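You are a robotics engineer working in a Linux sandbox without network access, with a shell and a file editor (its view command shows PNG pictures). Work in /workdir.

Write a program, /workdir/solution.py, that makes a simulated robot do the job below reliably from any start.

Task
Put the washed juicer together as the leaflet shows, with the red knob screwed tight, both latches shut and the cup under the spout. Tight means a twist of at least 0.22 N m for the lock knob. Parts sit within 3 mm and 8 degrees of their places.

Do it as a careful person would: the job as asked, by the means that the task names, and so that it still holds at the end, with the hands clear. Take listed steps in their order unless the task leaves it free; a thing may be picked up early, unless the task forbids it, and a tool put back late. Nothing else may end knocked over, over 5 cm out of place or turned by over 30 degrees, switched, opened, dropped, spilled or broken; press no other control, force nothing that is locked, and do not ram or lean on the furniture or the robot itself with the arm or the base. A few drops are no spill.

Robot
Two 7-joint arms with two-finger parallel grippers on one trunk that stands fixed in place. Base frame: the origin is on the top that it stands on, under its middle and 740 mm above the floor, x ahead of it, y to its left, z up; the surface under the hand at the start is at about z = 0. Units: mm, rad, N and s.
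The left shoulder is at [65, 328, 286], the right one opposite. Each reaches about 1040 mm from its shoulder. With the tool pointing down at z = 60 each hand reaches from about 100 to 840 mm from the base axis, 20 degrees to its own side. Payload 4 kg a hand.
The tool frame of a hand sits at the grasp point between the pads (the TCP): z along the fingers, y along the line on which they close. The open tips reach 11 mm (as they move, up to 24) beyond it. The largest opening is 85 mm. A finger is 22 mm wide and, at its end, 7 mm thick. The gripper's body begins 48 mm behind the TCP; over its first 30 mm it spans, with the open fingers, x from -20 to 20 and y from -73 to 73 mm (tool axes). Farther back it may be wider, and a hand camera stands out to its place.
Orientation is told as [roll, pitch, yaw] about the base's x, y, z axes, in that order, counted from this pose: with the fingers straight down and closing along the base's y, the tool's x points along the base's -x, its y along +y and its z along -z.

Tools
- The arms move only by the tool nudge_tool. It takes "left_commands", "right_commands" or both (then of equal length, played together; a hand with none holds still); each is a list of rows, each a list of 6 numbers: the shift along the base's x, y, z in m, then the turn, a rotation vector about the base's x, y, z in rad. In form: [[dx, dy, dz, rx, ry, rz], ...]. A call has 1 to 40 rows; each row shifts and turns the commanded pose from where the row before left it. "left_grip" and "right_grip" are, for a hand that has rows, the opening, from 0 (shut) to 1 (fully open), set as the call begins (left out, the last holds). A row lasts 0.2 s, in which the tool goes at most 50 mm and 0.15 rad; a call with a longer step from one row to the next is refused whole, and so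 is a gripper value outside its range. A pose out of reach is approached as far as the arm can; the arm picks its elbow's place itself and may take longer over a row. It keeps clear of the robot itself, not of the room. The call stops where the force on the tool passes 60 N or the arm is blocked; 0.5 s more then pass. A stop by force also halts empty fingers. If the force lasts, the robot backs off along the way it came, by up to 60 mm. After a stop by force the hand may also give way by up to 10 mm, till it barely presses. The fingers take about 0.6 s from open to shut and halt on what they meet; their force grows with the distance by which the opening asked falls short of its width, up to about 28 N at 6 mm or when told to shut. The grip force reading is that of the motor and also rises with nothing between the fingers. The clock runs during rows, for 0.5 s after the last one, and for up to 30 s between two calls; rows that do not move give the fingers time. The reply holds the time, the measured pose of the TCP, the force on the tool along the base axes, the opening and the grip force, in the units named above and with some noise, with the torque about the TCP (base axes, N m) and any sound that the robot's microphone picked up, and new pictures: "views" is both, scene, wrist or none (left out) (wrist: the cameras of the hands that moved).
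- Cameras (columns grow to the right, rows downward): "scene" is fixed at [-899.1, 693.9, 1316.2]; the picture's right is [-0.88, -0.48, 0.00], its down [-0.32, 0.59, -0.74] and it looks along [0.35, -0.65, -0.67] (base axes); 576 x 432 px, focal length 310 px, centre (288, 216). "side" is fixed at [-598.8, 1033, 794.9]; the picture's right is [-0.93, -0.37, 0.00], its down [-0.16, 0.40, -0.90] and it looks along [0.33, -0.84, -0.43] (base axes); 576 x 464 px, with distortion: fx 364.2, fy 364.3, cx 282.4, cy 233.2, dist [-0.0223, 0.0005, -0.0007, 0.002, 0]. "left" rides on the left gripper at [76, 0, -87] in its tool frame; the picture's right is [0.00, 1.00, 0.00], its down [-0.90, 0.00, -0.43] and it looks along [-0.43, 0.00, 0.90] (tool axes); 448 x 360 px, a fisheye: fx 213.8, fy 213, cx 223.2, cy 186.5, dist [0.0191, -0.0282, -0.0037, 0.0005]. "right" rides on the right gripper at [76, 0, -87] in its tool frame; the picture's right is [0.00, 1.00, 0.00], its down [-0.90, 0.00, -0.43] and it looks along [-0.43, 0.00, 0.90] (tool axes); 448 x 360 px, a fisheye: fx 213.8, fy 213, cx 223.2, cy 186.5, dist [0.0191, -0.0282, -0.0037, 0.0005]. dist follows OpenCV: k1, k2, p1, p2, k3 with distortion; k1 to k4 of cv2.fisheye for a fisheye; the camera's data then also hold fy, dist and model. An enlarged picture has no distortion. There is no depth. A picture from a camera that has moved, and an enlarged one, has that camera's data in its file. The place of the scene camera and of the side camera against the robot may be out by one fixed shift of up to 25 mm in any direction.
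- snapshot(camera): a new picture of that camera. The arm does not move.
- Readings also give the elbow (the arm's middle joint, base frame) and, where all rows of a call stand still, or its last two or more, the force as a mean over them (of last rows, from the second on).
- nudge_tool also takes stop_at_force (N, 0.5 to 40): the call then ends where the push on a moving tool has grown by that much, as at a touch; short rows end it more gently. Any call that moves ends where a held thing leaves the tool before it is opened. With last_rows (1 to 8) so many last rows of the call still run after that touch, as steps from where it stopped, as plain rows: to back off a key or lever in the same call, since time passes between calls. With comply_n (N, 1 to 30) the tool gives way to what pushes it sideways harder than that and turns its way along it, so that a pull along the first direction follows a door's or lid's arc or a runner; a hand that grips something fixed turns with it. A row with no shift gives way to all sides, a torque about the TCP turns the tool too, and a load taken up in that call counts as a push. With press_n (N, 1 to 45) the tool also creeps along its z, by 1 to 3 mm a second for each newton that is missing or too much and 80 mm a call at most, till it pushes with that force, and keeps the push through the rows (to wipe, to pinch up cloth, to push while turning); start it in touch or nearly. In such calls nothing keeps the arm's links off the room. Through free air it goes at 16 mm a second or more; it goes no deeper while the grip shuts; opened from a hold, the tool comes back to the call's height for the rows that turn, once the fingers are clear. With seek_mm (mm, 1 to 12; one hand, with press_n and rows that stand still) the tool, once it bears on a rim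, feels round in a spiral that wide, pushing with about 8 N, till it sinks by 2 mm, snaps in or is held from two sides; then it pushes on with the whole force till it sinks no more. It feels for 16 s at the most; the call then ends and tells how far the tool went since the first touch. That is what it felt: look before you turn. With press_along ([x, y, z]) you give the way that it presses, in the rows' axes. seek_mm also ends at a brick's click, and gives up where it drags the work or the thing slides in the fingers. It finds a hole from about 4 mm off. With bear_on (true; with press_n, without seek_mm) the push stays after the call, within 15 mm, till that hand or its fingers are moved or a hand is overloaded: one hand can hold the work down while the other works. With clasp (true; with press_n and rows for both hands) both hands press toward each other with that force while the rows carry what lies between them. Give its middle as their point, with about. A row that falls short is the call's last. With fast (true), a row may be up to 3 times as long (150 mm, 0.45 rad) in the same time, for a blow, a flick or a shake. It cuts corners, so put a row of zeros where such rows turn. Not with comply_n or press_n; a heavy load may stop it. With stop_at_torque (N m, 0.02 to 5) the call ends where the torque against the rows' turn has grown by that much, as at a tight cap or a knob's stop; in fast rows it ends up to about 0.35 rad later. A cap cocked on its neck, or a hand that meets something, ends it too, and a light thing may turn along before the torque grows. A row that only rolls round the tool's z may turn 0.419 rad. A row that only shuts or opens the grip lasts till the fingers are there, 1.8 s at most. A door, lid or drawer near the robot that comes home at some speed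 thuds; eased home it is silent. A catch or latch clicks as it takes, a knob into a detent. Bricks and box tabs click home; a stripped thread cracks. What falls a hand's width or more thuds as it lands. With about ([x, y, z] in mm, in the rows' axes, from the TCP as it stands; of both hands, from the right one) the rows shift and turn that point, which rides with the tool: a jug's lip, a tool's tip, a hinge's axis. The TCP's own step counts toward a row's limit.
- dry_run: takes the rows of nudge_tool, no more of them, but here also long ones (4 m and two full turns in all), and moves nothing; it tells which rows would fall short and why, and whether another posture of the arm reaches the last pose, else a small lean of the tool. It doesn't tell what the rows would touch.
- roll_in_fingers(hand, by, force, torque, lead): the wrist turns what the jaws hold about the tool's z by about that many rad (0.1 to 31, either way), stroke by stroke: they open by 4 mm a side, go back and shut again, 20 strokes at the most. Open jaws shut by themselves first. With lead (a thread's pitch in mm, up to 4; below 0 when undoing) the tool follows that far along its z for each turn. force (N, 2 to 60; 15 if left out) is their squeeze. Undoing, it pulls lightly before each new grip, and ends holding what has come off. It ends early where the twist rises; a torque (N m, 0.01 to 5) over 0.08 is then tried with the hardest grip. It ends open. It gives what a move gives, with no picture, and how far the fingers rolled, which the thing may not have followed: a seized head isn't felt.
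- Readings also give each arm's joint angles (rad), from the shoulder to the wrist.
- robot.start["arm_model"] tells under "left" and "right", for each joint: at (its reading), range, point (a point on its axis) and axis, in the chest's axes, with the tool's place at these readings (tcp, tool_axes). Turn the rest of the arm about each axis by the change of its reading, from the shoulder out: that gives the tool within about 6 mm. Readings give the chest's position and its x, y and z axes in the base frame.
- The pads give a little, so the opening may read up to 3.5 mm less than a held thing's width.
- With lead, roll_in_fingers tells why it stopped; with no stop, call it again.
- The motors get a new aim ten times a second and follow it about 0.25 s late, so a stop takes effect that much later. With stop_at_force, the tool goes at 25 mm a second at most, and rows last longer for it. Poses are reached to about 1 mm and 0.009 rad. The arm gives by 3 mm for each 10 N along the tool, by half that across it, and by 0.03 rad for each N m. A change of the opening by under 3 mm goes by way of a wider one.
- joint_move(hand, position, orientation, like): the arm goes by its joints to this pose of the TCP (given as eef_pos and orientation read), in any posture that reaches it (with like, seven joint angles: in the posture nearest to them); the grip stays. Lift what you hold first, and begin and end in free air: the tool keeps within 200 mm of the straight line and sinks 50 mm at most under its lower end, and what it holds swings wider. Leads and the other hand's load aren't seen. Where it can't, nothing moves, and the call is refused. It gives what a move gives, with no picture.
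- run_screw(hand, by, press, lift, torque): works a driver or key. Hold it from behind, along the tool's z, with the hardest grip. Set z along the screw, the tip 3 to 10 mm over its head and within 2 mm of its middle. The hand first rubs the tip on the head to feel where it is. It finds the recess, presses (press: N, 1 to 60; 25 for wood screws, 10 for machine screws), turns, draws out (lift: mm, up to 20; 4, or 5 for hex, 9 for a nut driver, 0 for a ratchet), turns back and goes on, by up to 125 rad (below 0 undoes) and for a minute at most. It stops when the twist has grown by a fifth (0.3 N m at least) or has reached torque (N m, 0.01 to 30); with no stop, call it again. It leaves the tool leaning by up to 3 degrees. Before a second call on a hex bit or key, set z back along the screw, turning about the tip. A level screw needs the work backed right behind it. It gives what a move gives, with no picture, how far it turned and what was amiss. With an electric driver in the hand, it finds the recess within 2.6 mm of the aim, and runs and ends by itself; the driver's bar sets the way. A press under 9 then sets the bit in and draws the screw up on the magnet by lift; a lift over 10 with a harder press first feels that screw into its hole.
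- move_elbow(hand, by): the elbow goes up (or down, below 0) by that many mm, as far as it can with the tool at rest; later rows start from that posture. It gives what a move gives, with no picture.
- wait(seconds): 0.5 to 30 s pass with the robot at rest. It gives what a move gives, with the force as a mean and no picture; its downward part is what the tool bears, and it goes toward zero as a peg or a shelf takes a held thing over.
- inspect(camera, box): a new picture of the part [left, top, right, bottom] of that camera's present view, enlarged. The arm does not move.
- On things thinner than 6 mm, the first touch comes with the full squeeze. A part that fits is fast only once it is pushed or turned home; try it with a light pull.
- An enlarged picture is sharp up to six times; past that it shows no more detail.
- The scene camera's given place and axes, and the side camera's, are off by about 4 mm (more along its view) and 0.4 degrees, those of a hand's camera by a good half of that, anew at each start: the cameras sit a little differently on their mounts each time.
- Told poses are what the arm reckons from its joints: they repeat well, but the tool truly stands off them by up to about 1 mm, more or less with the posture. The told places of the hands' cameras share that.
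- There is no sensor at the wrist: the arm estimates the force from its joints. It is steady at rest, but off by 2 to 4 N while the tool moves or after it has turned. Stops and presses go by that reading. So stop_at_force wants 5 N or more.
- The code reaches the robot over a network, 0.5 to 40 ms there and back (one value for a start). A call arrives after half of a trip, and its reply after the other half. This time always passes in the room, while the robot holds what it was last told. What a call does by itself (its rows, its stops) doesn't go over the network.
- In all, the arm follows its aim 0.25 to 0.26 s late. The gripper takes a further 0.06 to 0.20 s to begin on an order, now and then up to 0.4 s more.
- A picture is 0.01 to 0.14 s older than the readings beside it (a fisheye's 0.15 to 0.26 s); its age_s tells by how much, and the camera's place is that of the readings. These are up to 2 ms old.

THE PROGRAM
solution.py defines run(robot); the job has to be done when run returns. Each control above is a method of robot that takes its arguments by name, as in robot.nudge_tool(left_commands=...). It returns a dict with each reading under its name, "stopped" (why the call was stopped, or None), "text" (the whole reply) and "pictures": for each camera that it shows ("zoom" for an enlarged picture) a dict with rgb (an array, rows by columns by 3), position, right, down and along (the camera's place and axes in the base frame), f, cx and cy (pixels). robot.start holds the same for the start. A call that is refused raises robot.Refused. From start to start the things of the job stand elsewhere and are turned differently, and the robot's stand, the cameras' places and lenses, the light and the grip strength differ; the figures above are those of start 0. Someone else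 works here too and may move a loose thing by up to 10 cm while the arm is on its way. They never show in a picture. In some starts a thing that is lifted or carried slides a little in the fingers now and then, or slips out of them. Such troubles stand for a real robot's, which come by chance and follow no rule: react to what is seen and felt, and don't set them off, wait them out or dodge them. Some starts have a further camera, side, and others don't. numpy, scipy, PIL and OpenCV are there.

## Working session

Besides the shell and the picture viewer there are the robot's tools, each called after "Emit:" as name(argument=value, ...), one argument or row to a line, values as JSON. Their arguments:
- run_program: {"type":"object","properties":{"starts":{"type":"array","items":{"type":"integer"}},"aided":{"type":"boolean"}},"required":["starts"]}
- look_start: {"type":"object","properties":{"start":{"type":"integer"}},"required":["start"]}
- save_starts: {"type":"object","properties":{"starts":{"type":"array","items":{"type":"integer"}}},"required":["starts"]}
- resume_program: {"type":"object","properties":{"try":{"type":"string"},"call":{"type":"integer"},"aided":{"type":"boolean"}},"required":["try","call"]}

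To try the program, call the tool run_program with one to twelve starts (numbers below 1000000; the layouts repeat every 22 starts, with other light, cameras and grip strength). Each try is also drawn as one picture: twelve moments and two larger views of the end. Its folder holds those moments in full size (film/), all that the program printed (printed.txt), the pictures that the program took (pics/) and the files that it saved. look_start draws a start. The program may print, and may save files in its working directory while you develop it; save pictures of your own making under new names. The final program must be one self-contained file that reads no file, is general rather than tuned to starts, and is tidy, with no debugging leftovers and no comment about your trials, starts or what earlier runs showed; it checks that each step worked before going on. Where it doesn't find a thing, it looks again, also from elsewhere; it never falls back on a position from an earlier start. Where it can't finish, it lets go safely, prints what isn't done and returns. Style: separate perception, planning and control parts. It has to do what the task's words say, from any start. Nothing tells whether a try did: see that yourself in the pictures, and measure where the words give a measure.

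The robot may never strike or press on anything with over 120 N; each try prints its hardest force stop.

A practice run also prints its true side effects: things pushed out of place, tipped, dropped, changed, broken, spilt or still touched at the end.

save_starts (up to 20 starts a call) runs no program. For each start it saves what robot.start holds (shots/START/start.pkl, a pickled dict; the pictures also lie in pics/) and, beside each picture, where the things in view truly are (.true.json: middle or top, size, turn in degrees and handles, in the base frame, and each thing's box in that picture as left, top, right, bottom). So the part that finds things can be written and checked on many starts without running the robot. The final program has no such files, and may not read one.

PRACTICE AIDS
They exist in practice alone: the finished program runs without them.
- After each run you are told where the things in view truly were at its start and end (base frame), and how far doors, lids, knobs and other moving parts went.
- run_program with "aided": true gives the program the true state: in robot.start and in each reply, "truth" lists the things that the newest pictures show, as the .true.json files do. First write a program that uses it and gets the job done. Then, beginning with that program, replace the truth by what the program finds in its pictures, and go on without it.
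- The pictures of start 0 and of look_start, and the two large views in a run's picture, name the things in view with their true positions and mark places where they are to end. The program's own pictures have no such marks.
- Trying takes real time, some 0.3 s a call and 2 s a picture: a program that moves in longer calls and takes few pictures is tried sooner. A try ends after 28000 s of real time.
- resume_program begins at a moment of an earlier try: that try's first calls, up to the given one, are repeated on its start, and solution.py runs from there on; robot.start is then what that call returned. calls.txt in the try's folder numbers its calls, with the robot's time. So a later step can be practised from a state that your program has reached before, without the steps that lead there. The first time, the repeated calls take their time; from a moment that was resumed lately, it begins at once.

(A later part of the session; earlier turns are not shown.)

```bash
cd /workdir; cat src/a_geometry.py src/b_shapes.py src/c_models.py
```

```text
import collections
import functools
import itertools
import math

import cv2
import numpy as np
from scipy import ndimage
from scipy.spatial import cKDTree
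from scipy.spatial.transform import Rotation

# ======================================================================================
# Geometry: rigid poses as 4 x 4 matrices, in mm and rad
# ======================================================================================

HANDS = ("left", "right")
TOOL_DOWN = np.diag([-1.0, 1.0, -1.0])
UP = np.array([0.0, 0.0, 1.0])
CUBE_CORNERS = np.array(list(itertools.product((-1, 1), repeat=3)), float)


def other_hand(name):
    return HANDS[1 - HANDS.index(name)]


def unit(v):
    v = np.asarray(v, float)
    return v / np.maximum(np.linalg.norm(v, axis=-1, keepdims=True), 1e-12)


def wrap(angle, period=2 * math.pi):
    return (angle + period / 2) % period - period / 2


def rot(vector):
    return Rotation.from_rotvec(vector).as_matrix()


def rotvec(matrix):
    return Rotation.from_matrix(matrix).as_rotvec()


def axis_turns(axis, angles):
    """Rotations about a coordinate axis, one for each angle."""
    cross = np.cross(np.eye(3), np.eye(3)[axis])
    angles = angles[..., None, None]
    return np.eye(3) + np.sin(angles) * cross + (1 - np.cos(angles)) * (cross @ cross)


def frame(position=(0, 0, 0), rotation=None):
    pose = np.eye(4)
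    pose[:3, 3] = position
    if rotation is not None:
        pose[:3, :3] = rotation
    return pose


def shift(x=0.0, y=0.0, z=0.0):
    return frame((x, y, z))


def turn(x=0.0, y=0.0, z=0.0):
    return frame(rotation=rot((x, y, z)))


def upright(x, y, z=0.0, yaw=0.0):
    return frame((x, y, z), rot((0, 0, yaw)))


def inverse(pose):
    return frame(-pose[:3, :3].T @ pose[:3, 3], pose[:3, :3].T)


def apply(pose, points):
    return np.asarray(points, float) @ pose[:3, :3].T + pose[:3, 3]


def yaw_of(pose):
    return math.atan2(pose[1, 0] - pose[0, 1], pose[0, 0] + pose[1, 1])


def tilt_of(pose):
    return math.acos(np.clip(pose[2, 2], -1, 1))


def is_upright(pose):
    return tilt_of(pose) < 0.3


def gap(a, b):
    """Distance and angle between two poses."""
    return np.linalg.norm(a[:3, 3] - b[:3, 3]), np.linalg.norm(rotvec(a[:3, :3] @ b[:3, :3].T))


def slid(before, after):
    """`before`, shifted and turned on the table as far as `after` is."""
    return frame((*after[:2, 3], before[2, 3]), rot(UP * yaw_of(after @ inverse(before))) @ before[:3, :3])


def between(a, b, share):
    spin = rotvec(b[:3, :3] @ a[:3, :3].T)
    return frame(a[:3, 3] + share * (b[:3, 3] - a[:3, 3]), rot(share * spin) @ a[:3, :3])


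def tool_frame(position, along, closing):
    """Tool pose whose fingers point `along` and close on the line `closing`."""
    z = unit(along)
    y = unit(np.asarray(closing, float) - z * (z @ closing))
    return frame(position, np.column_stack([np.cross(y, z), y, z]))


def polar(radius, angle, z=0.0):
    angle = np.asarray(angle, float)
    return np.stack(np.broadcast_arrays(radius * np.cos(angle), radius * np.sin(angle), z), -1)
from a_geometry import *

# ======================================================================================
# Shapes: triangle meshes with the edges that a camera can see
# ======================================================================================

SIDES = 48


def stadium(radius, length=0.0):
    """Outline of a circle about the origin, drawn out towards -y by `length`."""
    if not length:
        return polar(radius, np.arange(SIDES) * 2 * math.pi / SIDES)[:, :2]
    half = polar(radius, np.linspace(0, math.pi, SIDES // 2 + 1))[:, :2]
    return np.vstack([half, -half - (0, length)])


def hexagon(flats, corners=6):
    """Hexagon with a flat facing +x, `flats` across, with `corners` points on its outline."""
    angle = np.arange(corners) * 2 * math.pi / corners + (math.pi / 6 if corners == 6 else 0)
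    return polar(flats / 2 / np.cos(wrap(angle, math.pi / 3)), angle)[:, :2]


def rounded(half_x, half_y, radius):
    arc = np.linspace(0, math.pi / 2, 5)
    signs = ((1, 1), (-1, 1), (-1, -1), (1, -1))
    return np.vstack([polar(radius, arc + k * math.pi / 2)[:, :2] + (sx * (half_x - radius), sy * (half_y - radius))
                      for k, (sx, sy) in enumerate(signs)])


def ring(outline, z):
    return np.column_stack([outline, np.full(len(outline), float(z))])


def cap(points):
    """Triangles that fill a flat outline which runs anticlockwise about z."""
    left, out = list(range(len(points))), []
    while len(left) > 3:
        for k in range(len(left)):
            ear = [left[k - 1], left[k], left[(k + 1) % len(left)]]
            corners = points[ear, :2]
            sides = np.roll(corners, -1, 0) - corners
            rest = points[[i for i in left if i not in ear], None, :2] - corners
            inside = (sides[:, 0] * rest[..., 1] - sides[:, 1] * rest[..., 0] > -1e-9).all(1)
            if sides[0, 0] * sides[1, 1] - sides[0, 1] * sides[1, 0] > 1e-9 and not inside.any():
                break
        out.append(ear)
        del left[k]
    return points[np.array(out + [left])]


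def ball_triangles(balls):
    """A rough skin over balls, which are rows of x, y, z and radius."""
    rim = polar(1, np.arange(5) * math.pi / 2)
    upper = np.array([(a, b, UP) for a, b in zip(rim, rim[1:])])
    faces = 1.45 * np.concatenate([upper, upper[:, ::-1] * (1, 1, -1)])
    return (balls[:, None, None, :3] + faces * balls[:, None, None, 3:]).reshape(-1, 3, 3)


class Shape:
    """Triangles, and the outward edges between them, each with the normals of its two faces."""

    def __init__(self, triangles, opaque, edges, normals, sharp):
        self.triangles, self.opaque = triangles, opaque
        self.edges, self.normals, self.sharp = edges, normals, sharp
        self._skins = {}

    @classmethod
    def loft(cls, rings, hollow=False, clear=False, smooth=False):
        """Skin over rings that go up the outside; a hollow shape goes on down the inside."""
        rings = np.array(list(rings) + ([rings[0]] if hollow else []), float)
        a, d = rings[:-1], rings[1:]
        b, c = np.roll(a, -1, 1), np.roll(d, -1, 1)
        faces = [np.stack([a, b, c], 2).reshape(-1, 3, 3), np.stack([a, c, d], 2).reshape(-1, 3, 3)]
        if not hollow:
            faces += [cap(rings[0])[:, ::-1], cap(rings[-1])]
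        faces = np.concatenate(faces)
        normal = unit(np.cross(faces[:, 1] - faces[:, 0], faces[:, 2] - faces[:, 0]))
        seen, edges, normals = {}, [], []
        for index, face in enumerate(faces):
            for k in range(3):
                p, q = face[k], face[(k + 1) % 3]
                other = seen.get((q.tobytes(), p.tobytes()))
                if other is None:
                    seen[p.tobytes(), q.tobytes()] = index
                elif np.cross(normal[index], normal[other]) @ unit(q - p) > 0.02:
                    edges.append((p, q))
                    normals.append((normal[index], normal[other]))
        normals = np.array(normals)
        sharp = ((normals[:, 0] * normals[:, 1]).sum(1) < 0.88) & (not smooth)
        return cls(faces, np.full(len(faces), not clear), np.array(edges), normals, np.where(sharp, 1 + clear, 0))

    @classmethod
    def lathe(cls, profile, length=0.0, **kind):
        return cls.loft([ring(stadium(r, length), z) for r, z in profile], **kind)

    @classmethod
    def prism(cls, outline, low, high, **kind):
        return cls.loft([ring(outline, low), ring(outline, high)], **kind)

    @classmethod
    def box(cls, x, y, z, **kind):
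        return cls.prism([(x[0], y[0]), (x[1], y[0]), (x[1], y[1]), (x[0], y[1])], *z, **kind)

    @classmethod
    def pebble(cls, centre, size, radius):
        """Box with all its edges rounded."""
        half, rings = np.array(size) / 2, []
        for angle in np.r_[np.linspace(-1.4, 0, 4), np.linspace(1e-9, 1.4, 4)]:
            inset = radius * (1 - math.cos(angle))
            z = (half[2] - radius) * (1 if angle > 0 else -1) + radius * math.sin(angle)
            rings.append(ring(rounded(half[0] - inset, half[1] - inset, radius - inset), z) + centre)
        return cls.loft(rings, smooth=True)

    def __add__(self, other):
        names = ("triangles", "opaque", "edges", "normals", "sharp")
        return Shape(*(np.concatenate([getattr(self, n), getattr(other, n)]) for n in names))

    def moved(self, pose):
        return Shape(apply(pose, self.triangles), self.opaque, apply(pose, self.edges),
                     self.normals @ pose[:3, :3].T, self.sharp)

    def showing(self, test):
        """The same solid with only those edges to look for whose middles (x, y, z) pass the test."""
        keep = test(*self.edges.mean(1).T)
        return Shape(self.triangles, self.opaque, self.edges[keep], self.normals[keep], self.sharp[keep])

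    def plain(self):
        return self.showing(lambda x, y, z: np.zeros(len(x), bool))

    def centre_of_weight(self):
        sides = self.triangles[:, 1:] - self.triangles[:, :1]
        return np.average(self.triangles.mean(1), 0, np.linalg.norm(np.cross(sides[:, 0], sides[:, 1]), axis=1))

    def solid(self, pose):
        """The triangles that hide what lies behind them."""
        return apply(pose, self.triangles[self.opaque])

    def outline(self, eye):
        """Indices of the edges that stand out when seen from `eye`: creases and silhouettes."""
        facing = np.einsum("efk,ek->ef", self.normals, eye - self.edges.mean(1)) > 0
        shown = (facing[:, 0] != facing[:, 1]) | ((self.sharp == 1) & facing.any(1)) | (self.sharp == 2)
        return np.flatnonzero(shown)

    def skin(self, spacing=3.0):
        """Points all over the surface, for clearance checks."""
        if spacing not in self._skins:
            clouds = []
            for face in self.triangles:
                lengths = np.linalg.norm(np.roll(face, -1, 0) - np.roll(face, -2, 0), axis=1)
                apex, left, right = np.roll(face, -lengths.argmin(), 0)
                base = np.linspace(left, right, int(lengths.min() / spacing * 1.5) + 2)
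                clouds.append(np.linspace(base, apex, int(lengths.max() / spacing * 1.5) + 2).reshape(-1, 3))
            cloud = np.concatenate(clouds)
            cells = np.round(cloud / spacing).astype(np.int64) @ (1 << 40, 1 << 20, 1)
            self._skins[spacing] = cloud[np.unique(cells, return_index=True)[1]]
        return self._skins[spacing]
from b_shapes import *

# ======================================================================================
# Models: the gripper, the fixed surroundings and the parts of the juicer
# ======================================================================================

FULL_OPENING = 85.0
PAD_HALF_WIDTH = 11.0


def finger_reach(opening):
    """How far the fingertips stand beyond the TCP."""
    return math.sqrt(57.15 ** 2 - (opening / 2 - 5.5) ** 2) - 32.6


@functools.lru_cache(maxsize=None)
def hand_boxes(opening):
    """The half of the hand on the tool's +y side, as poses and half sizes of boxes."""
    half, tip = opening / 2, finger_reach(opening)
    elbow = (55 + 7 * min(opening / 40, 1), -67 - 24 * opening / FULL_OPENING)

    def block(x, y, z):
        return shift(*np.mean([x, y, z], 1)), np.ptp([x, y, z], axis=1) / 2

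    def link(a, b, half_width, half_thickness):
        along = np.subtract(b, a)
        pose = shift(0, *np.add(a, b) / 2) @ turn(x=-math.atan2(*along))
        return pose, (half_width, half_thickness, np.linalg.norm(along) / 2 + half_thickness / 2)

    boxes = [block((-11, 11), (half, half + 7), (tip - 38, tip)),
             block((-7.5, 7.5), (half + 7, half + 13), (tip - 42, tip - 6.5)),
             link((half + 6, tip - 43), (half + 27, tip - 50), 14, 6),
             link((13, -81), (half + 7.6, tip - 46), 19, 6.5),
             link((half + 25.5, tip - 50), elbow, 13.5, 7),
             link((30, -100), elbow, 13, 9),
             block((-17, 17), (0, 30), (-70, -49)),
             block((-30, 30), (0, 42), (-100, -70)),
             block((-40, 40), (0, 42), (-135, -100)),
             block((-55, -30), (0, 16), (-126, -85)),
             block((35, 102), (0, 17), (-135, -83)),
             block((30, 86), (0, 47), (-180, -131)),
             block((-46, 46), (0, 46), (-355, -131))]
    return np.array([pose for pose, _ in boxes]), np.array([size for _, size in boxes], float)


@functools.lru_cache(maxsize=None)
def hand_shape(opening, boxes=None, margin=0.0):
    """The hand in the tool's frame, or only so many of its boxes from the fingertips on."""
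    mirror = np.diag([1.0, -1, 1, 1])
    return functools.reduce(Shape.__add__, (Shape.box(*np.outer(size + margin, (-1, 1))).moved(side @ pose @ side)
                                            for pose, size in list(zip(*hand_boxes(opening)))[:boxes]
                                            for side in (np.eye(4), mirror)))


MAST = (Shape.lathe([(51, 0), (51, 62)]) + Shape.box((-110, 72), (-28, 28), (60, 107))
        + Shape.lathe([(19, 100), (19, 800)]))
ARM_FOOT = Shape.lathe([(48, 0), (48, 200), (62, 250), (62, 345)]) + Shape.box((-72, 0), (-38, 38), (0, 95))
TABLE_FRONT = -110.0

Grasp = collections.namedtuple("Grasp", "tool width spare cost fits", defaults=[True])
LEANS = np.radians([0, 10, -10, 20, -20, 30, -30, 42, -42])
ALL_ROUND = np.radians(np.arange(0, 360, 15))


def pinches(centre, closing, width, bite, floor, spare=26.0, cost=0.0, leans=LEANS, along=-UP):
    """Grasps that close on `centre`, with the tips up to `bite` beyond it and never below `floor`.

    The part's own shape lets the fingers open by `spare` more than its `width`.
    """
    out = []
    for side, lean in itertools.product((1, -1), leans):
        lean *= side
        aside = np.clip(lean * 17, -6, 6) if centre[2] - floor < bite + 4 else 0.0
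        depth = min(bite, (centre[2] - floor - (PAD_HALF_WIDTH - abs(aside)) * abs(math.sin(lean))) / math.cos(lean))
        tool = tool_frame(centre, along, side * np.asarray(closing, float)) @ turn(y=lean)
        tool = tool @ shift(aside, 0, depth - finger_reach(width))
        out.append(Grasp(tool, width, min(spare, FULL_OPENING - width), cost + (lean / 0.45) ** 2))
    return out


def across(height, width, bite, floor, angles=ALL_ROUND[:12], **more):
    """Grasps across the axis of a part that stands on it."""
    return [g for a in angles for g in pinches((0, 0, height), polar(1, a), width, bite, floor, **more)]


def makeshift(grasps):
    """The grasps, marked as good for moving the part on the table but not for fitting it."""
    return [grasp._replace(fits=False) for grasp in grasps]


def waist(height, width, bite, angles=ALL_ROUND[:12]):
    """Ways to pinch a round part across its axis, each as a centre, a closing line, a width and a bite."""
    return [((0, 0, height), polar(1, a), width, bite) for a in angles]


Rest = collections.namedtuple("Rest", "pose shape period")


def rests_of(shape, period):
    """The ways in which a shape can stay on the table: upright, and as it lies once it has tipped over."""
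    weight, rests = shape.centre_of_weight(), [Rest(np.eye(4), shape, period)]
    for quarter in range(1 if period < math.pi else 4):
        tilts = rot(np.outer(np.radians(np.arange(200)), polar(1, (quarter + 1) * math.pi / 2)))
        height = ((weight - shape.triangles.reshape(-1, 3)) @ tilts[:, 2].T).max(0)
        for k in range(40, 170 if quarter else 181):
            if height[k] == height[k - 15:k + 16].min() < min(height[k - 15:k].max(), height[k:k + 16].max()) - 0.5:
                pose = frame(UP * height[k], tilts[k]) @ shift(*-weight)
                rests.append(Rest(pose, shape.moved(pose), period if k == 180 else 2 * math.pi))
    return rests


GREY, GREEN, RED, ORANGE = (0.005, 0.02), (-0.11, 0.15), (0.33, 0.02), (0.32, 0.1)


class Part:
    """A loose part. Its origin is at the middle of its foot; `seat` is its place in the frame of its `mate`.

    period: the turn after which it fits again, 0 for a round part
    hover, mouth: from how high it comes to its seat, and how far from home it begins to fit closely
    thread: how far it goes in by screwing
    play: how far it may stay out of its seat along x, y and z if it is not home
    within: the distance and the angle from its seat up to which it is taken to be home
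    push: the force that presses it home
    squeeze: by how much the fingers close past its width
    waists: where it can be pinched when it has fallen over (see `waist`)
    twins: turns about its middle after which it looks nearly the same
    key: the few edges that tell how it is turned, if it looks round otherwise (see `Shape.showing`)
    tint, badge: its colour (see View.tint), and the shape of a green mark on its top
    """

    def __init__(self, name, shape, grasps=(), mate=None, seat=(0, 0, 0), period=2 * math.pi, hover=0.0, mouth=0.0,
                 thread=0.0, play=(0.8, 0.8, 5), within=(2.7, 0.1), push=12.0, squeeze=FULL_OPENING, waists=(), twins=(),
                 key=None, tint=GREY, badge=None):
        self.name, self.shape, self.grasps, self.mate = name, shape, list(grasps), mate
        self.seat, self.period, self.hover, self.mouth, self.thread = shift(*seat), period, hover, mouth, thread
        self.play, self.within, self.push, self.squeeze = np.array(play, float), within, push, squeeze
        self.tint, self.badge = tint, badge
        corners = shape.triangles.reshape(-1, 3)
        self.middle = (corners.min(0) + corners.max(0)) / 2
        self.radius = np.linalg.norm(corners - self.middle, axis=1).max()
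        self.height = corners[:, 2].max()
        self.box = self.middle + CUBE_CORNERS * (corners.max(0) - self.middle)
        self.waists, self.rests, self.key = waists, rests_of(shape, period), key and shape.showing(key)
        self.twins = [shift(*self.middle) @ twin @ shift(*-self.middle) for twin in twins]

    def look_alikes(self, pose, upset=False):
        """The pose and those that look nearly the same: upright or resting likewise, or all if the part may be `upset`."""
        return [pose] + [other for other in (pose @ twin for twin in self.twins)
                         if upset or is_upright(other) or np.allclose(other[2], pose[2], atol=0.1)]

    def turns(self):
        """The turns about its axis that leave it looking the same."""
        return np.arange(0, 2 * math.pi - 0.01, self.period) if self.period else ALL_ROUND


def motor_shape():
    def wall(radius):
        corner = polar(radius, np.linspace(-math.acos(42 / radius), 0, 9))[:, :2] - (0, 80)
        return np.vstack([corner, stadium(radius, 80)[:SIDES // 2 + 1], corner[::-1] * (-1, 1)])

    deck = Shape.prism(np.vstack([wall(69.5), [(-42, -80), (42, -80)]]), 9, 95).showing(
        lambda x, y, z: (np.abs(x) < 42.1) & (y < -79))
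    shaft = Shape.loft([ring(hexagon(12), 112), ring(hexagon(12), 128.4), ring(hexagon(9.6), 130)])
    return (deck + Shape.prism(np.vstack([wall(72), wall(69.5)[::-1]]), 5, 100).showing(lambda x, y, z: z > 6)
            + Shape.lathe([(72, 5), (72, 9)], 80).showing(lambda x, y, z: (z < 6) | ((np.abs(x) < 42) & (y < 0)))
            + Shape.lathe([(20, 94), (20, 112.7), (18, 114.7)]) + shaft + Shape.lathe([(3.9, 125), (3.9, 143), (2.9, 144)])
            + Shape.lathe([(36, 0), (36, 11), (33, 11), (33, 8)]).moved(shift(COASTER))
            + Shape.box((-88, 88), (-87, -49), (43, 57)).plain() + Shape.box((-14, 14), (60, 79), (28, 52)).plain())


def bowl_shape():
    wall = Shape.lathe([(68, 0), (68, 8), (72, 8), (72, 45), (69.8, 45), (69.8, 6.3), (65, 6.3), (65, 0)], 80, hollow=True)
    well = Shape.lathe([(58.7, 0), (58.7, 20.5), (56, 20.5), (56, 3), (20.9, 3), (20.9, 0)], hollow=True)
    spout = Shape.lathe([(11, 71), (11, 84.5), (8, 84.5), (8, 107), (7, 108)]).moved(shift(z=20) @ turn(y=math.pi / 2))
    return (wall.showing(lambda x, y, z: (z > 7) | (np.hypot(x, y - np.clip(y, -80, 0)) > 66))
            + well.showing(lambda x, y, z: (z > 2) | (np.hypot(x, y) < 30))
            + Shape.box((-30, 30), (-131.8, -85), (2.9, 3)).showing(lambda x, y, z: z > 2.95)
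            + spout.showing(lambda x, y, z: x > 72) + Shape.lathe([(66, 0.5), (66, 1.5)], 80).plain())


def cover_shape():
    dome = [(54.5 + 17.5 * math.cos(a), 15 + 24.5 * math.sin(a)) for a in np.linspace(0, 1.5, 7)]
    chute = Shape.lathe([(29.1, 32), (29.1, 64), (26.5, 64), (26.5, 80), (23.4, 80), (23.4, 32)], hollow=True, clear=True)
    lug = Shape.box((69.3, 80), (-80, -56), (6, 15.5))
    return (Shape.lathe([(67, 0), (67, 5.9), (71.9, 6)] + dome, 80, clear=True, smooth=True)
            + chute.showing(lambda x, y, z: (z > 33) | (np.hypot(x, y) < 25)) + lug + lug.moved(shift(-149.3)))


def cup_shape():
    rim = [(28.35 + 1.17 * math.cos(a), 79.5 + 1.17 * math.sin(a)) for a in np.linspace(-1.57, 4.19, 12)]
    floor = Shape.lathe([(23, 2.9), (23, 3)], clear=True).showing(lambda x, y, z: z > 2.95)
    return Shape.lathe([(23.1, 0), (28.5, 79)], clear=True, smooth=True) + floor + Shape.lathe(rim, hollow=True, smooth=True)


def drawer_shape():
    outer, inner = rounded(39.45, 31.7, 4.6), rounded(36.95, 29.2, 2.1)
    return (Shape.loft([ring(outer, 1.9), ring(outer, 78.3), ring(inner, 78.3), ring(inner, 3)], clear=True)
            + Shape.prism(inner, 0, 1.9, clear=True).plain() + Shape.pebble((0, -44.2, 48.4), (23.3, 26.4, 15.8), 2.5))


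def coupling_shape():
    flange, outer, top, hole = stadium(19.6), *(hexagon(flats, SIDES) for flats in (24.2, 21.6, 13))
    return Shape.loft([ring(flange, 0), ring(flange, 4), ring(outer, 4), ring(outer, 14.5), ring(top, 16),
                       ring(hole, 16), ring(hole, 0)], hollow=True)


def basket_shape():
    profile = [(31.5, 0), (31.5, 2), (51.4, 34), (54.4, 34), (54.4, 38), (50.4, 38), (50.4, 34), (30, 3), (18.1, 3), (18.1, 12)]
    hole = hexagon(25.5, SIDES)
    return Shape.loft([ring(stadium(r), z) for r, z in profile] + [ring(hole, 12), ring(hole, 0)], hollow=True)


def tip_shape():
    outlet, bore = (Shape.lathe([(radius, -0.01), (radius, 1)]).showing(lambda x, y, z: z < 0) for radius in (4.9, 8.35))
    return (Shape.pebble((0, 0, 12.6), (33, 25, 25.2), 4.3) + ARROW + outlet.moved(shift(7.9))
            + bore.moved(shift(-16.5, 0, 12.6) @ turn(y=math.pi / 2)))


def knob_shape():
    return Shape.lathe([(4.27, 16), (4.27, 1), (5.3, 0), (12.9, 0), (13.9, 1), (13.9, 21), (12.9, 22), (5.1, 22), (5.1, 21.5)])


COASTER = 107.0
HEX = math.pi / 3
X, Y = np.eye(3)[:2]
FLIP = turn(y=math.pi)
ARROW = Shape.prism([(-5, -4.75), (7.9, 0), (-5, 4.75)], 24, 25.21).showing(lambda x, y, z: z > 25)
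MOTOR = Part("motor unit", motor_shape())
DRAWER = Part("pulp drawer", drawer_shape(),
              pinches((0, -51, 48), (1, 0, 0), 24, 7, 20, leans=np.radians([20, 30, 42, 55]))
              + pinches((0, -30.7, 68), (0, 1, 0), 2.5, 10, 57.5, cost=0.2)
              + across(70, 64, 12, 58, angles=[math.pi / 2], cost=0.2)
              + [g for side in (1, -1) for g in pinches((38.5 * side, 0, 68), (1, 0, 0), 2.5, 12, 50, cost=0.4)],
              MOTOR, (0, -112.6, 9.7), hover=100, play=(1.5, 5, 0.5), push=8, tint=GREEN,
              twins=[turn(y=k * math.pi / 2) for k in (1, 2, 3)],
              waists=[((x, 0, 14), Y, 64, 10) for x in (-26, 0, 26)] + [((0, 18, z), X, 79.6, 10) for z in (20, 58)]
              + [((0, -50, 48), X, 24, 8)])
CUP = Part("cup", cup_shape(), across(72, 55.4, 12, 50), MOTOR, (COASTER, 0, 8), period=0, hover=110, mouth=6,
           within=(1.8, 0.1), push=0, squeeze=2.8, waists=waist(30, 49.5, 9) + waist(14, 47.5, 9), tint=None)
BOWL = Part("bowl", bowl_shape(),
            pinches((0, -57.3, 13), (0, 1, 0), 3, 9, 5) + pinches((-70.9, -40, 33), (1, 0, 0), 2.5, 14, 12, 13, cost=1.5),
            MOTOR, (0, 0, 95), hover=65, mouth=21, waists=[((0, -51.4, 1.5), Y, 67, 8)], tint=GREEN)
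TIP = Part("spout tip", tip_shape(),
           pinches((0, 0, 12.6), (0, 1, 0), 25, 9, 3) + pinches((0, 0, 12.6), (1, 0, 0), 33, 9, 3, cost=0.2)
           + makeshift(across(12.6, 37.8, 9, 3, angles=np.radians([34, -34, 46, -46]), cost=3)),
           BOWL, (101, 0, 7.5), hover=60, mouth=24, within=(3.2, 0.2), badge=ARROW,
           waists=[((0, 0, 12.6), closing, width, 4) for closing, width in ((X, 33), (Y, 25), (UP, 25.2))],
           twins=[turn(z=end) @ turn(x=k * math.pi / 2) for end in (math.pi, 0) for k in range(4) if end or k])
COLLAR = Part("seal collar", Shape.lathe([(28, 0), (28, 9), (25.1, 15), (20.7, 15), (20.7, 1.5), (22.2, 0)], hollow=True),
              across(6, 56, 5, 1.8), MOTOR, (0, 0, 98), period=0, hover=62, mouth=18, waists=waist(4, 56, 4),
              twins=[FLIP], tint=ORANGE)
COUPLING = Part("coupling", coupling_shape(), across(10, 24.2, 5, 5.5, angles=np.arange(3) * HEX),
                MOTOR, (0, 0, 114), period=HEX, hover=45, mouth=16, waists=waist(2, 39.2, 4))
BASKET = Part("basket", basket_shape(), across(8, 36.2, 4, 4.5, spare=5.5, leans=LEANS[:5], cost=-2)
              + makeshift(g for a in ALL_ROUND for g in pinches(polar(50.5, a, 32), polar(1, a, -0.66), 5, 16, 8, cost=4,
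                                                                along=-polar(0.66, a, 1), leans=LEANS[:5])),
              COUPLING, (0, 0, 4), period=HEX, hover=42, mouth=13, push=0, waists=waist(1, 63, 1.5),
              key=lambda x, y, z: np.hypot(x, y) < 16)
KNOB = Part("lock knob", knob_shape(),
            across(13, 28, 9, 3, leans=LEANS[:1]) + makeshift(across(13, 28, 9, 3, leans=LEANS[1:])),
            MOTOR, (0, 0, 130), period=0, hover=42, mouth=7, thread=7.5, push=5, waists=waist(8, 28, 5), twins=[FLIP],
            tint=RED)
COVER = Part("cover", cover_shape(), across(54, 58.2, 9, 43, angles=np.radians([75, 90, 105])),
             BOWL, (0, 0, 39), hover=42, mouth=8, tint=None)
DISH = Part("feed dish", Shape.lathe([(30.6, 0), (30.6, 11), (52, 14.4), (55.1, 30), (52.5, 30), (49.8, 18),
                                      (27.3, 15.4), (27.3, 0)], hollow=True),
            [g for a in ALL_ROUND for g in pinches(polar(52.7, a, 25), polar(1, a, -0.2), 2.6, 6, 19.5,
                                                   along=-polar(0.2, a, 1), leans=LEANS[:7])],
            COVER, (0, 0, 64), period=0, hover=34, mouth=17, push=0, waists=waist(5, 61.2, 4), tint=GREEN)
PUSHER = Part("pusher", Shape.lathe([(19.5, 0), (22.1, 3), (22.1, 52), (28.9, 52), (28.9, 56.8), (14, 56.8), (14, 83), (11, 86)]),
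              across(71, 28, 10, 59), COVER, (0, 0, 28), period=0, hover=85, mouth=56, push=8,
              waists=waist(32, 44.2, 8) + waist(14, 44.2, 8))
PARTS = (DRAWER, CUP, BOWL, TIP, COLLAR, COUPLING, BASKET, KNOB, COVER, DISH, PUSHER)
LEAFLET = Part("leaflet", Shape.prism([(-96.5, 0), (96.5, 0), (96.5, 265)], -210, 210)
               .moved(frame(rotation=[[0, 0, 1], [1, 0, 0], [0, 1, 0]]))
               .showing(lambda x, y, z: np.abs(z - (y + 96.5) * 265 / 193) < 1), tint=None)

LATCH = (Shape.box((-0.3, 3.3), (-12.6, 12.6), (0, 104)) + Shape.pebble((-2.6, 0, 105.7), (13.2, 26, 9), 1.5)
         + Shape.pebble((7, 0, 107), (8, 26, 6.2), 1.5))
LATCH_HEAD = (10.8, 0, 109)
LATCH_OPEN = math.radians(30)


def latch_pose(side, angle):
    """The latch on the motor unit's +x (side 1) or -x side (side -1), standing off by `angle`."""
    return shift(0, -68, 50) @ turn(z=0 if side > 0 else math.pi) @ shift(83) @ turn(y=angle)
```

```bash
cd /workdir; cat src/d_vision.py src/e_search.py
```

```text
from c_models import *

# ======================================================================================
# Perception, part 1: pictures, and fitting a shape's edges to them
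# ======================================================================================

FAINT_EDGE = 0.07


def camera_pose(picture):
    axes = np.column_stack([picture["right"], picture["down"], picture["along"]])
    u, _, vt = np.linalg.svd(axes)
    return frame(picture["position"], u @ vt)


class View:
    """An enlarged picture, which has no distortion, with the place of its camera."""

    def __init__(self, picture, mount=None, blockers=None):
        self.rgb = np.asarray(picture["rgb"])
        self.f, self.centre = float(picture["f"]), np.array([picture["cx"], picture["cy"]], float)
        self.told = camera_pose(picture)
        self.mount = np.eye(4) if mount is None else mount
        self.blockers = np.zeros((0, 3, 3)) if blockers is None else blockers
        self.size = np.array(self.rgb.shape[1::-1])

    @property
    @functools.lru_cache(maxsize=6)
    def tone(self):
        return cv2.GaussianBlur(np.sqrt(self.rgb.astype(np.float32) + 8), (0, 0), 0.7)

    @property
    def pose(self):
        return self.told @ self.mount

    @property
    def eye(self):
        return self.pose[:3, 3]

    def local(self, points):
        return apply(inverse(self.pose), points)

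    def pixels(self, local):
        return self.f * local[..., :2] / np.maximum(local[..., 2:], 1e-3) + self.centre

    def project(self, points):
        return self.pixels(self.local(points))

    def inside(self, pixels, margin=3):
        return ((pixels > margin) & (pixels < self.size - 1 - margin)).all(-1)

    def scale(self, point):
        """Millimetres to a pixel at that point."""
        return max(self.local(point)[2], 20.0) / self.f

    def hidden(self, points, triangles, slack=0.8):
        """Which points lie behind any of the triangles or behind the hand."""
        faces = self.local(np.concatenate([triangles, self.blockers]))
        faces = faces[(faces[..., 2] > 1).all(1)]
        local = self.local(points)
        out = np.zeros(len(points), bool)
        if not len(faces) or not len(points):
            return out
        corner, spot = self.pixels(faces), self.pixels(local)
        side = np.roll(corner, -1, 1) - corner
        area = side[:, 0, 0] * side[:, 1, 1] - side[:, 0, 1] * side[:, 1, 0]
        low, high = corner.min(1), corner.max(1)
        keep = (area < -1e-6) & (low < spot.max(0)).all(1) & (high > spot.min(0)).all(1)
        corner, side, area, low, high, faces = (a[keep] for a in (corner, side, area, low, high, faces))
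        x, y = spot[:, :1], spot[:, 1:]
        p, t = np.nonzero((x >= low[:, 0]) & (x <= high[:, 0]) & (y >= low[:, 1]) & (y <= high[:, 1]))
        offset = spot[p, None] - corner[t]
        share = (side[t, :, 0] * offset[..., 1] - side[t, :, 1] * offset[..., 0]) / area[t, None]
        depth = 1 / np.maximum((share / faces[t][:, [2, 0, 1], 2]).sum(1), 1e-9)
        out[p[(share >= 0).all(1) & (depth < local[p, 2] - slack)]] = True
        return out

    def covered(self, triangles):
        """1 for each pixel that any of the triangles covers, else 0."""
        faces = self.local(triangles)
        corners = self.pixels(faces[(faces[..., 2] > 5).all(1)])
        corners = corners[(corners.max(1) > 0).all(1) & (corners.min(1) < self.size).all(1)]
        mask = np.zeros(self.size[::-1], np.uint8)
        for corner in np.round(corners).astype(np.int32):
            cv2.fillConvexPoly(mask, corner, 1)
        return mask

    def tint(self, triangles):
        """How much redder than green, and how much greener than blue, the triangles look; None if unseen."""
        depth = cv2.distanceTransform(self.covered(triangles), cv2.DIST_L2, 3) * (1 - self.covered(self.blockers))
        if not depth.any():
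            return None
        colour = np.median(self.rgb[depth > min(2, 0.6 * depth.max())], axis=0)
        return -np.diff(colour) / (colour.sum() + 10)

    @functools.lru_cache(maxsize=14)
    def field(self, blur):
        """Edge direction as a doubled angle, with a length of 1 on a clear edge and 0 on a plain face."""
        if blur:
            return cv2.GaussianBlur(self.field(0), (0, 0), blur) * math.sqrt(1 + blur * blur / 2.5)
        gx, gy = (cv2.Sobel(self.tone, cv2.CV_32F, *order, scale=1 / 8) for order in ((1, 0), (0, 1)))
        xx, yy, xy = (gx * gx).mean(2), (gy * gy).mean(2), (gx * gy).mean(2)
        return np.dstack([xx - yy, 2 * xy]) / (xx + yy + FAINT_EDGE ** 2)[..., None]


def lookup(image, pixels):
    """The image at fractional pixels, zero outside it."""
    flat = np.ascontiguousarray(pixels.reshape(-1, 2), np.float32)
    flat = np.concatenate([flat, np.zeros((-len(flat) % 1024 or 1024, 2), np.float32)]).reshape(-1, 1024, 2)
    values = cv2.remap(image, flat, None, cv2.INTER_LINEAR)
    return values.reshape(-1, *image.shape[2:])[:pixels.size // 2].reshape(pixels.shape[:-1] + image.shape[2:])


class Trace:
    """Points on those edges of a shape that one view should show, in the shape's own frame."""

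    def __init__(self, view, shape, pose, others=None, step=4.0, most=700):
        self.view = view
        index = shape.outline(apply(inverse(pose), view.eye))
        local = view.local(apply(pose, shape.edges[index]))
        ahead = (local[..., 2] > 5).all(1)
        index, ends = index[ahead], view.pixels(local[ahead])
        length = np.linalg.norm(ends[:, 1] - ends[:, 0], axis=1)
        total = np.r_[0, np.cumsum(length)]
        at = np.arange(0.5, total[-1], step)
        which = np.searchsorted(total, at) - 1
        edge, share = index[which], (at - total[which]) / length[which]
        along = shape.edges[edge, 1] - shape.edges[edge, 0]
        points = shape.edges[edge, 0] + share[:, None] * along
        keep = np.flatnonzero(view.inside(view.project(apply(pose, points))))
        keep = keep[::len(keep) // (2 * most) + 1]
        self.framed = len(keep)
        solid = shape.solid(pose)
        keep = keep[~view.hidden(apply(pose, points[keep]), solid if others is None else np.concatenate([solid, others]))]
        self.edge, self.share = edge[keep], share[keep]
        self.points, self.along = points[keep], unit(along[keep])

    def __len__(self):
        return len(self.points)

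    def drawn(self, poses):
        """Camera coordinates, pixels and edge normals of the points, for one pose or many."""
        relative = inverse(self.view.pose) @ poses
        turned = np.swapaxes(relative[..., :3, :3], -1, -2)
        local, along = self.points @ turned + relative[..., None, :3, 3], self.along @ turned
        tangent = unit(along[..., :2] * local[..., 2:] - local[..., :2] * along[..., 2:])
        return local, self.view.pixels(local), tangent[..., ::-1] * (1, -1)

    def response(self, poses, blur=0):
        """How well the picture bears out each point: 1 on an edge that runs its way."""
        _, pixels, normal = self.drawn(poses)
        field = lookup(self.view.field(blur), pixels)
        x, y = normal[..., 0], normal[..., 1]
        return field[..., 0] * (x * x - y * y) + field[..., 1] * 2 * x * y

    def measure(self, pose, reach):
        """For each point: how far off the picture's edge lies along its normal, and how plain it is."""
        local, pixels, normal = self.drawn(pose)
        count = int(math.ceil(reach)) + 2
        steps = np.arange(-count, count + 1)
        sideways = np.array([-1.5, 0, 1.5])[:, None, None] * (normal[:, ::-1] * (1, -1))[:, None, None]
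        line = pixels[:, None, None] + steps[:, None] * normal[:, None, None] + sideways
        profile = lookup(self.view.tone, np.clip(line, 0, self.view.size - 1)).mean(1)
        slope = np.sqrt(((profile[:, 2:] - profile[:, :-2]) ** 2).mean(2)) / 2
        before, here, after = slope[:, :-2], slope[:, 1:-1], slope[:, 2:]
        where = steps[2:-2] + 0.5 * (before - after) / np.minimum(before - 2 * here + after, -1e-6)
        plain = here ** 2 / (here ** 2 + 0.06 ** 2)
        merit = ((here >= before) & (here > after)) * plain * here ** 0.3 * np.exp(-1.2 * np.minimum((where / reach) ** 2, 9))
        best = (np.arange(len(self)), merit.argmax(1))
        found = merit[best] > 1e-3
        return local, normal, np.where(found, where[best], 0), plain[best] * found

    def support(self, pose, within=1.3):
        """For each point, 0 to 1: whether an edge of its direction lies right there."""
        _, _, offset, plain = self.measure(pose, 2.0)
        return (np.abs(offset) < within) * np.clip(self.response(pose) * 2, 0, 1) * (plain > 0.15)


def twist(vector):
    return frame(vector[:3], rot(vector[3:]))


def fit(views, shape, pose, loose, others=None, reaches=(5, 3, 2, 1.5), about=None, mount_loose=None, step=4.0):
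    """Moves `pose` till the shape's edges lie on those of the views.

    `loose` tells how far the pose may be out, as three shifts and three turns in the frame `about`.
    With `mount_loose` the camera's seat on the hand, which the views share, is corrected as well.
    """
    about = pose if about is None else about
    held = inverse(about) @ pose
    spread = np.maximum(np.r_[loose, np.zeros(6) if mount_loose is None else mount_loose], 1e-6)
    state, mount = np.zeros(12), views[0].mount.copy()
    for reach in reaches:
        traces = [t for t in (Trace(v, shape, pose, others, step) for v in views) if len(t)]
        if not traces:
            break
        for _ in range(2):
            rows, offsets, weights = [], [], []
            base = about @ twist(state[:6])
            for trace in traces:
                local, normal, offset, plain = trace.measure(pose, reach)
                depth = local[:, 2:]
                pull = trace.view.f / depth * np.hstack([normal, -(normal * local[:, :2] / depth).sum(1, keepdims=True)])
                own = pull @ (inverse(trace.view.pose) @ base)[:3, :3]
                rows.append(np.hstack([own, np.cross(apply(held, trace.points), own), -pull, -np.cross(local, pull)]))
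                offsets.append(offset)
                weights.append(plain)
            rows, offsets, weights = np.vstack(rows) * spread, np.concatenate(offsets), np.concatenate(weights)
            change = np.zeros(12)
            for width in (reach, reach * 0.6, reach * 0.4):
                weight = weights / (1 + ((offsets - rows @ change) / width) ** 2) ** 2 * 0.5
                change = np.linalg.solve((rows.T * weight) @ rows + np.eye(12), (rows.T * weight) @ offsets - state / spread)
            state += change * spread
            pose = about @ twist(state[:6]) @ held
            if mount_loose is not None:
                views[0].mount[:] = mount @ twist(state[6:])
    return pose


def agreement(views, shape, pose, others=None):
    """The share of the shape's visible edges that the views bear out, and how many points tell so."""
    traces = [t for t in (Trace(v, shape, pose, others) for v in views) if len(t)]
    votes = np.concatenate([t.support(pose) for t in traces] + [np.zeros(0)])
    return (float(votes.mean()) if len(votes) else 0.0), len(votes)
from d_vision import *

# ======================================================================================
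# Perception, part 2: finding a shape near where it is expected
# ======================================================================================


def grid(counts):
    return np.stack(np.meshgrid(*(np.arange(-n, n + 1) for n in counts), indexing="ij"), -1).astype(float)


def likely_poses(views, shape, pose, span, swing, others, about, keep=3):
    """The poses that suit the views best, within `span` mm and `swing` rad in the x-y plane of `about`."""
    traces = [t for t in (Trace(v, shape, pose, others, 5.0, 90) for v in views) if len(t)]
    if not traces:
        return []
    held = inverse(about) @ pose
    lever = max(np.linalg.norm(apply(held, t.points)[:, :2], axis=1).mean() for t in traces)
    pixel = min(t.view.scale(apply(pose, t.points.mean(0))) for t in traces)

    def poses(moves):
        out = np.tile(np.eye(4), (len(moves), 1, 1))
        out[:, :3, :3], out[:, :2, 3] = axis_turns(2, moves[:, 2] / lever), moves[:, :2]
        return about @ out @ held

    def merit(moves, step):
        chunks = np.array_split(moves, len(moves) // 400 + 1)
        return np.concatenate([sum(t.response(poses(chunk), round(0.45 * step / pixel, 1)).sum(-1) for t in traces)
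                               for chunk in chunks])

    step = max(span / 7, swing * lever / 10, 3 * pixel)
    moves = grid([math.ceil(span / step)] * 2 + [math.ceil(swing * lever / step)]) * step
    merits = merit(moves.reshape(-1, 3), step).reshape(moves.shape[:-1])
    peaks = merits == ndimage.maximum_filter(merits, 3)
    best = moves[peaks][np.argsort(-merits[peaks])[:keep]]
    while step > 3 * pixel:
        step /= 2
        around = grid((2, 2, 2 if swing else 0)).reshape(-1, 3) * step
        best = [move + around[merit(move + around, step).argmax()] for move in best]
    return list(poses(np.array(best)))


Finding = collections.namedtuple("Finding", "pose score points")
CERTAIN, SURE, LIKELY, DOUBTFUL, FAINT = 0.85, 0.7, 0.52, 0.4, 0.3
STANDING = (5, 5, 0.7, 0.004, 0.004, 0.1)
LYING = (5, 5, 1.0, 0.025, 0.025, 0.1)
HANGING = (2, 2, 0.8, 0.08, 0.02, 0.03)
IN_FINGERS = (2.5, 2.5, 0.6, 0.02, 0.03, 0.08)
TWISTED = (2.0, 1.0, 1.5, 0.03, 0.04, 0.06)


def locate(views, shape, pose, span, swing, loose, others=None, about=None, enough=SURE):
    """The best fit of the shape around `pose`; see `likely_poses` and `fit`."""
    about = pose if about is None else about
    best = Finding(pose, 0.0, 0)
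    for start in likely_poses(views, shape, pose, span, swing, others, about):
        if best.score < enough and (not best.points or gap(start, best.pose)[0] > 1.0):
            found = fit(views, shape, start, loose, others, about=start @ inverse(pose) @ about)
            best = max(best, Finding(found, *agreement(views, shape, found, others)), key=lambda finding: finding.score)
    return best


# ======================================================================================
# Perception, part 3: finding things anywhere on the table
# ======================================================================================

CELL = 2.5
LEVEL = 8.0


def level_edges(view, known):
    """The view's edges as they would run on a level plane, times their weight, and that weight."""
    field = view.field(0)
    angle = np.arctan2(field[..., 1], field[..., 0]) / 2
    u, v = ((np.indices(view.size[::-1])[::-1] - view.centre[:, None, None]) / view.f).astype(np.float32)
    axes = view.pose[:3, :3].astype(np.float32)
    across = np.dstack([np.cos(angle), np.sin(angle), -u * np.cos(angle) - v * np.sin(angle)]) @ axes[:2].T
    doubled = 2 * np.arctan2(across[..., 1], across[..., 0])
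    steepness = -(axes[2, 0] * u + axes[2, 1] * v + axes[2, 2]) / np.sqrt(1 + u * u + v * v)
    weight = np.clip(steepness - 0.3, 0, 1) ** 2 * (1 - cv2.dilate(view.covered(np.concatenate([known, view.blockers])), None, iterations=3))
    blur = CELL * view.f / view.eye[2]
    strength = np.hypot(field[..., 0], field[..., 1]) * weight * math.sqrt(1 + blur * blur / 2.5)
    return cv2.GaussianBlur(np.dstack([strength * np.cos(doubled), strength * np.sin(doubled), weight]), (0, 0), blur)


@functools.lru_cache(maxsize=None)
def top_edges(shape):
    """Points on the edges that show from above, and the way that each runs."""
    corners = shape.triangles.reshape(-1, 3)
    reach = np.abs(corners[:, :2]).max() * 1.4
    above = View(dict(rgb=np.zeros((200, 200, 3), np.uint8), f=100 * 1500 / reach, cx=100, cy=100,
                      position=(0, 0, 1500), right=(1, 0, 0), down=(0, -1, 0), along=(0, 0, -1)))
    trace = Trace(above, shape, np.eye(4), step=0.5, most=5000)
    keep = np.flatnonzero(np.abs(trace.along[:, 2]) < 0.85)
    keep = keep[np.linspace(0, len(keep) - 1, 110).astype(int)]
    return trace.points[keep], np.arctan2(trace.along[keep, 1], trace.along[keep, 0])


class Overview:
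    """The edges of many views, laid on level planes over a patch of the table, with known things left out."""

    def __init__(self, views, low, high, known):
        self.views, self.low = views, np.array(low, float)
        self.count = np.ceil((np.array(high) - low) / CELL).astype(int)
        self.layers = [(view, level_edges(view, known)) for view in views]
        self._levels = {}

    def level(self, number):
        """The two halves of the edge field on one level, each indexed by x and y."""
        if number not in self._levels:
            plane = np.array([[0, CELL, self.low[0]], [CELL, 0, self.low[1]], [0, 0, number * LEVEL], [0, 0, 1]])
            total = np.zeros((*self.count, 3), np.float32)
            for view, layer in self.layers:
                lens = np.array([[view.f, 0, view.centre[0]], [0, view.f, view.centre[1]], [0, 0, 1]])
                total += cv2.warpPerspective(layer, lens @ inverse(view.pose)[:3] @ plane, tuple(self.count[::-1]),
                                             flags=cv2.INTER_LINEAR | cv2.WARP_INVERSE_MAP)
            self._levels[number] = np.moveaxis(total[..., :2] / (total[..., 2:] + 0.05), -1, 0).astype(np.float16, order="C")
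        return self._levels[number].astype(np.float32)

    def candidates(self, shape, period, most, yaws=None):
        """The upright poses at which the shape's edges are borne out best."""
        points, headings = top_edges(shape)
        lever = np.linalg.norm(points[:, :2], axis=1).mean()
        stride = 2 if lever > 55 else 1
        if yaws is None:
            yaws = np.linspace(0, period, math.ceil(period * lever / (1.6 * CELL * stride)) or 1, endpoint=False)
        pad = int(np.linalg.norm(points[:, :2], axis=1).max() / CELL / stride) + 2
        numbers = np.round(points[:, 2] / LEVEL).astype(int)
        numbers = np.where(numbers > 18, numbers // 4 * 4 + 1, numbers)
        fields = {n: [np.pad(cv2.blur(plane, (stride * 2 - 1,) * 2)[::stride, ::stride], pad) for plane in self.level(n)]
                  for n in set(numbers)}
        rows, columns = -(-self.count // stride)
        best, best_yaw = np.full((rows, columns), -np.inf, np.float32), np.zeros((rows, columns), np.float32)
        for yaw in yaws:
            total = np.zeros_like(best)
            cells = np.round(apply(turn(z=yaw), points)[:, :2] / CELL / stride).astype(int) + pad
            for (i, j), number, heading in zip(cells, numbers, 2 * (headings + yaw)):
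                for plane, share in zip(fields[number], (-math.cos(heading), -math.sin(heading))):
                    cv2.scaleAdd(plane[i:i + rows, j:j + columns], share, total, total)
            best_yaw[total > best] = yaw
            best = np.maximum(best, total)
        peaks = np.argwhere(best == ndimage.maximum_filter(best, int(lever / CELL / stride) + 3))
        peaks = peaks[np.argsort(-best[tuple(peaks.T)])[:most]]
        return np.array([upright(*(self.low + peak * CELL * stride), 0, best_yaw[tuple(peak)]) for peak in peaks])

    def clutter(self, known):
        """Points on low things that no known footprint accounts for."""
        busy = (cv2.blur((np.hypot(*self.level(1)) > 0.75).astype(np.float32), (5, 5)) > 0.35).astype(np.uint8)
        explained = np.zeros_like(busy)
        for outline in known:
            cv2.fillConvexPoly(explained, ((outline - self.low) / CELL).astype(np.int32)[..., ::-1].copy(), 1)
        busy[cv2.dilate(explained, None, iterations=9) > 0] = 0
        spots = self.low + 2 * CELL * np.argwhere(busy[::2, ::2])
        return np.concatenate([ring(spots, z) for z in (4, 14, 24)])


def unlikeness(seen, tint):
    """0 to 1: how far a colour is from the tint, which may show paler or deeper."""
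    off = np.linalg.norm(seen - np.outer(np.linspace(0.7, 2.7, 21), tint), axis=1).min()
    return 1 - math.exp(-(off / 0.11) ** 2)


def locate_resting(view, part, pose, span, others):
    """The best fit of a part that may have slid and turned on the table."""
    turns = bool(part.period) or math.sin(tilt_of(pose)) > 0.3
    swing = min(span * 1.3 / part.radius, 0.3) if turns else 0
    loose = np.multiply(STANDING if is_upright(pose) else LYING, (1, 1, 1, 1, 1, turns))
    return locate([view], part.shape, pose, span, swing, loose, others, shift(*apply(pose, part.middle)[:2]))


def tinted(view, part, found):
    """The finding, with a lower score if its colour is wrong or its badge looks no greener than the rest."""
    body = None if part.tint is None else view.tint(part.shape.solid(found.pose))
    if body is None:
        return found
    unlike = unlikeness(body, part.tint)
    if part.badge is not None and unit(view.eye - found.pose[:3, 3]) @ found.pose[:3, 2] > 0.3:
        badge = view.tint(part.badge.solid(found.pose))
        unlike = max(unlike, 0.5 if badge is None else min(1 - (body[0] - badge[0]) / 0.03, 1))
    return found._replace(score=found.score * (1 - 0.5 * unlike))


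def evidence(found):
    """How many more points speak for a finding than against it; in doubt, a part is taken to stand upright."""
    return (2 * found.score - 1 + 0.15 * is_upright(found.pose)) * found.points


def keyed(view, part, pose, others):
    """The pose, turned about the part's axis to where the view bears out its key."""
    if part.key is None or not is_upright(pose):
        return pose
    poses = [pose @ turn(z=angle) for angle in np.linspace(-part.period / 2, part.period / 2, 21)]
    best = max(poses, key=lambda option: Trace(view, part.key, option, others, 2.0).response(option, 1.0).sum())
    return fit([view], part.key, best, (0, 0, 0, 0, 0, 0.05), others, (3, 2))


def recognise(views, part, start, others):
    """Fits the part around `start` in each view by itself, as cameras may disagree, and pools what they tell."""
    middle = apply(start, part.middle)
    views = [view for view in views if view.inside(view.project(middle), -0.3 * part.radius / view.scale(middle))]
    findings = [tinted(view, part, locate_resting(view, part, start, 9, others)) for view in views]
    skin = part.shape.skin(8.0)
    samples = [apply(f.pose, skin[::len(skin) // 80 + 1]) for f in findings]
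    shown = [(view.inside(view.project(spots)) & ~view.hidden(spots, others)).mean() for view, spots in zip(views, samples)]
    weights = [f.score ** 3 * f.points * share ** 3 for f, share in zip(findings, shown)]
    points = sum(f.points for f in findings)
    if not sum(weights):
        return Finding(start, 0.0, points)
    x, y, change, score = np.average([(*f.pose[:2, 3], yaw_of(f.pose @ inverse(start)), f.score) for f in findings], 0, weights)
    trust = points / (points + 6) * min(0.5 + sum(shown), 1)
    return Finding(frame((x, y, start[2, 3]), rot(UP * change) @ start[:3, :3]), score * trust, points)


def footprint(shape, pose):
    return cv2.convexHull(apply(pose, shape.triangles.reshape(-1, 3))[:, :2].astype(np.float32))


def search(overview, part, rest, things, plausible, yaws=None):
    """The likeliest place of the part in that rest among the known things; `plausible` rates poses from 0 to 1."""
    solids = np.concatenate([shape.solid(pose) for shape, pose in things])
    taken = [footprint(shape, pose) for shape, pose in things if shape not in (LATCH, MOTOR.shape, MAST)]
    best, tries = Finding(None, LIKELY - 0.03, 0), max(6, round(750 / part.radius))
    starts = overview.candidates(rest.shape, rest.period, 80, yaws) @ rest.pose
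    for start in sorted(starts, key=lambda pose: plausible(pose) < 0.82):
        middle = apply(start, part.middle)
        vacant = all(cv2.pointPolygonTest(outline, middle[:2].tolist(), True) < -10 for outline in taken)
        if tries and vacant and best.score < min(SURE, plausible(start)):
            near = np.linalg.norm(solids[:, 0, :2] - middle[:2], axis=1) < part.radius + 330
            found = max((recognise(overview.views, part, pose, solids[near]) for pose in part.look_alikes(start)),
                        key=lambda finding: finding.score)
            found = found._replace(score=found.score * plausible(start))
            best = found if found.score > best.score + 0.03 else best
            tries -= 1
    return best


def locate_held(view, part, pose, tool):
    """The best fit of a part in the fingers, where it may have slid, swung or twisted; a wide swing needs good evidence."""
    pads = tool @ turn(x=math.pi / 2)
    unmoved = fit([view], part.shape, pose, IN_FINGERS, reaches=(12, 8, 5, 3, 2, 1.5), about=pads)
    best = Finding(unmoved, *agreement([view], part.shape, unmoved))
    for span, swing, about, loose in ((5, 0.1, pads, IN_FINGERS), (3, 0.14, tool, TWISTED), (16, 0.55, pads, IN_FINGERS)):
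        if best.score < CERTAIN:
            start = best.pose if best.score > DOUBTFUL and about is tool else pose
            again = locate([view], part.shape, start, span, swing, loose, about=about, enough=CERTAIN)
            best = again if again.score > best.score + 0.03 + 0.3 * gap(again.pose, best.pose)[1] else best
    return best


def locate_hanging(view, seat, others):
    """The best fit of the spout tip, which may have rolled on the spout and slid along it."""
    best = Finding(seat, 0.0, 0)
    for short, roll in itertools.product((0, 7, 14), (0, -0.12, 0.12)):
        if best.score < CERTAIN:
            about = seat @ shift(*TIP.middle + (short, 0, 0)) @ turn(x=roll)
            found = locate([view], TIP.shape, about @ shift(*-TIP.middle), 3, 0, HANGING, others, about, CERTAIN)
            best = found if found.score > best.score + 0.04 else best
    return best


def locate_seated(views, part, seat, others):
    """The best fit of a part at its seat, or short of it on the way in; the last view is the closest."""
    if part is CUP:
        return locate_resting(views[-1], part, seat, 6, others)
    if part is TIP:
        return locate_hanging(views[-1], seat, others)
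    loose = (*part.play, 0.03, 0.03, 0.04 if part.period else 0)
    way_out = np.eye(3)[part.play.argmax()] * (-1 if part is DRAWER else 1)
    best = Finding(seat, 0.0, 0)
    for short in (0, 4, 8, 13, 19):
        if best.score < CERTAIN:
            pose = fit(views, part.shape, seat @ shift(*short * way_out), loose, others, (7, 4, 2.5, 1.5))
            found = Finding(pose, *agreement(views, part.shape, pose, others))
            best = found if found.score > best.score + 0.04 else best
    return best
```

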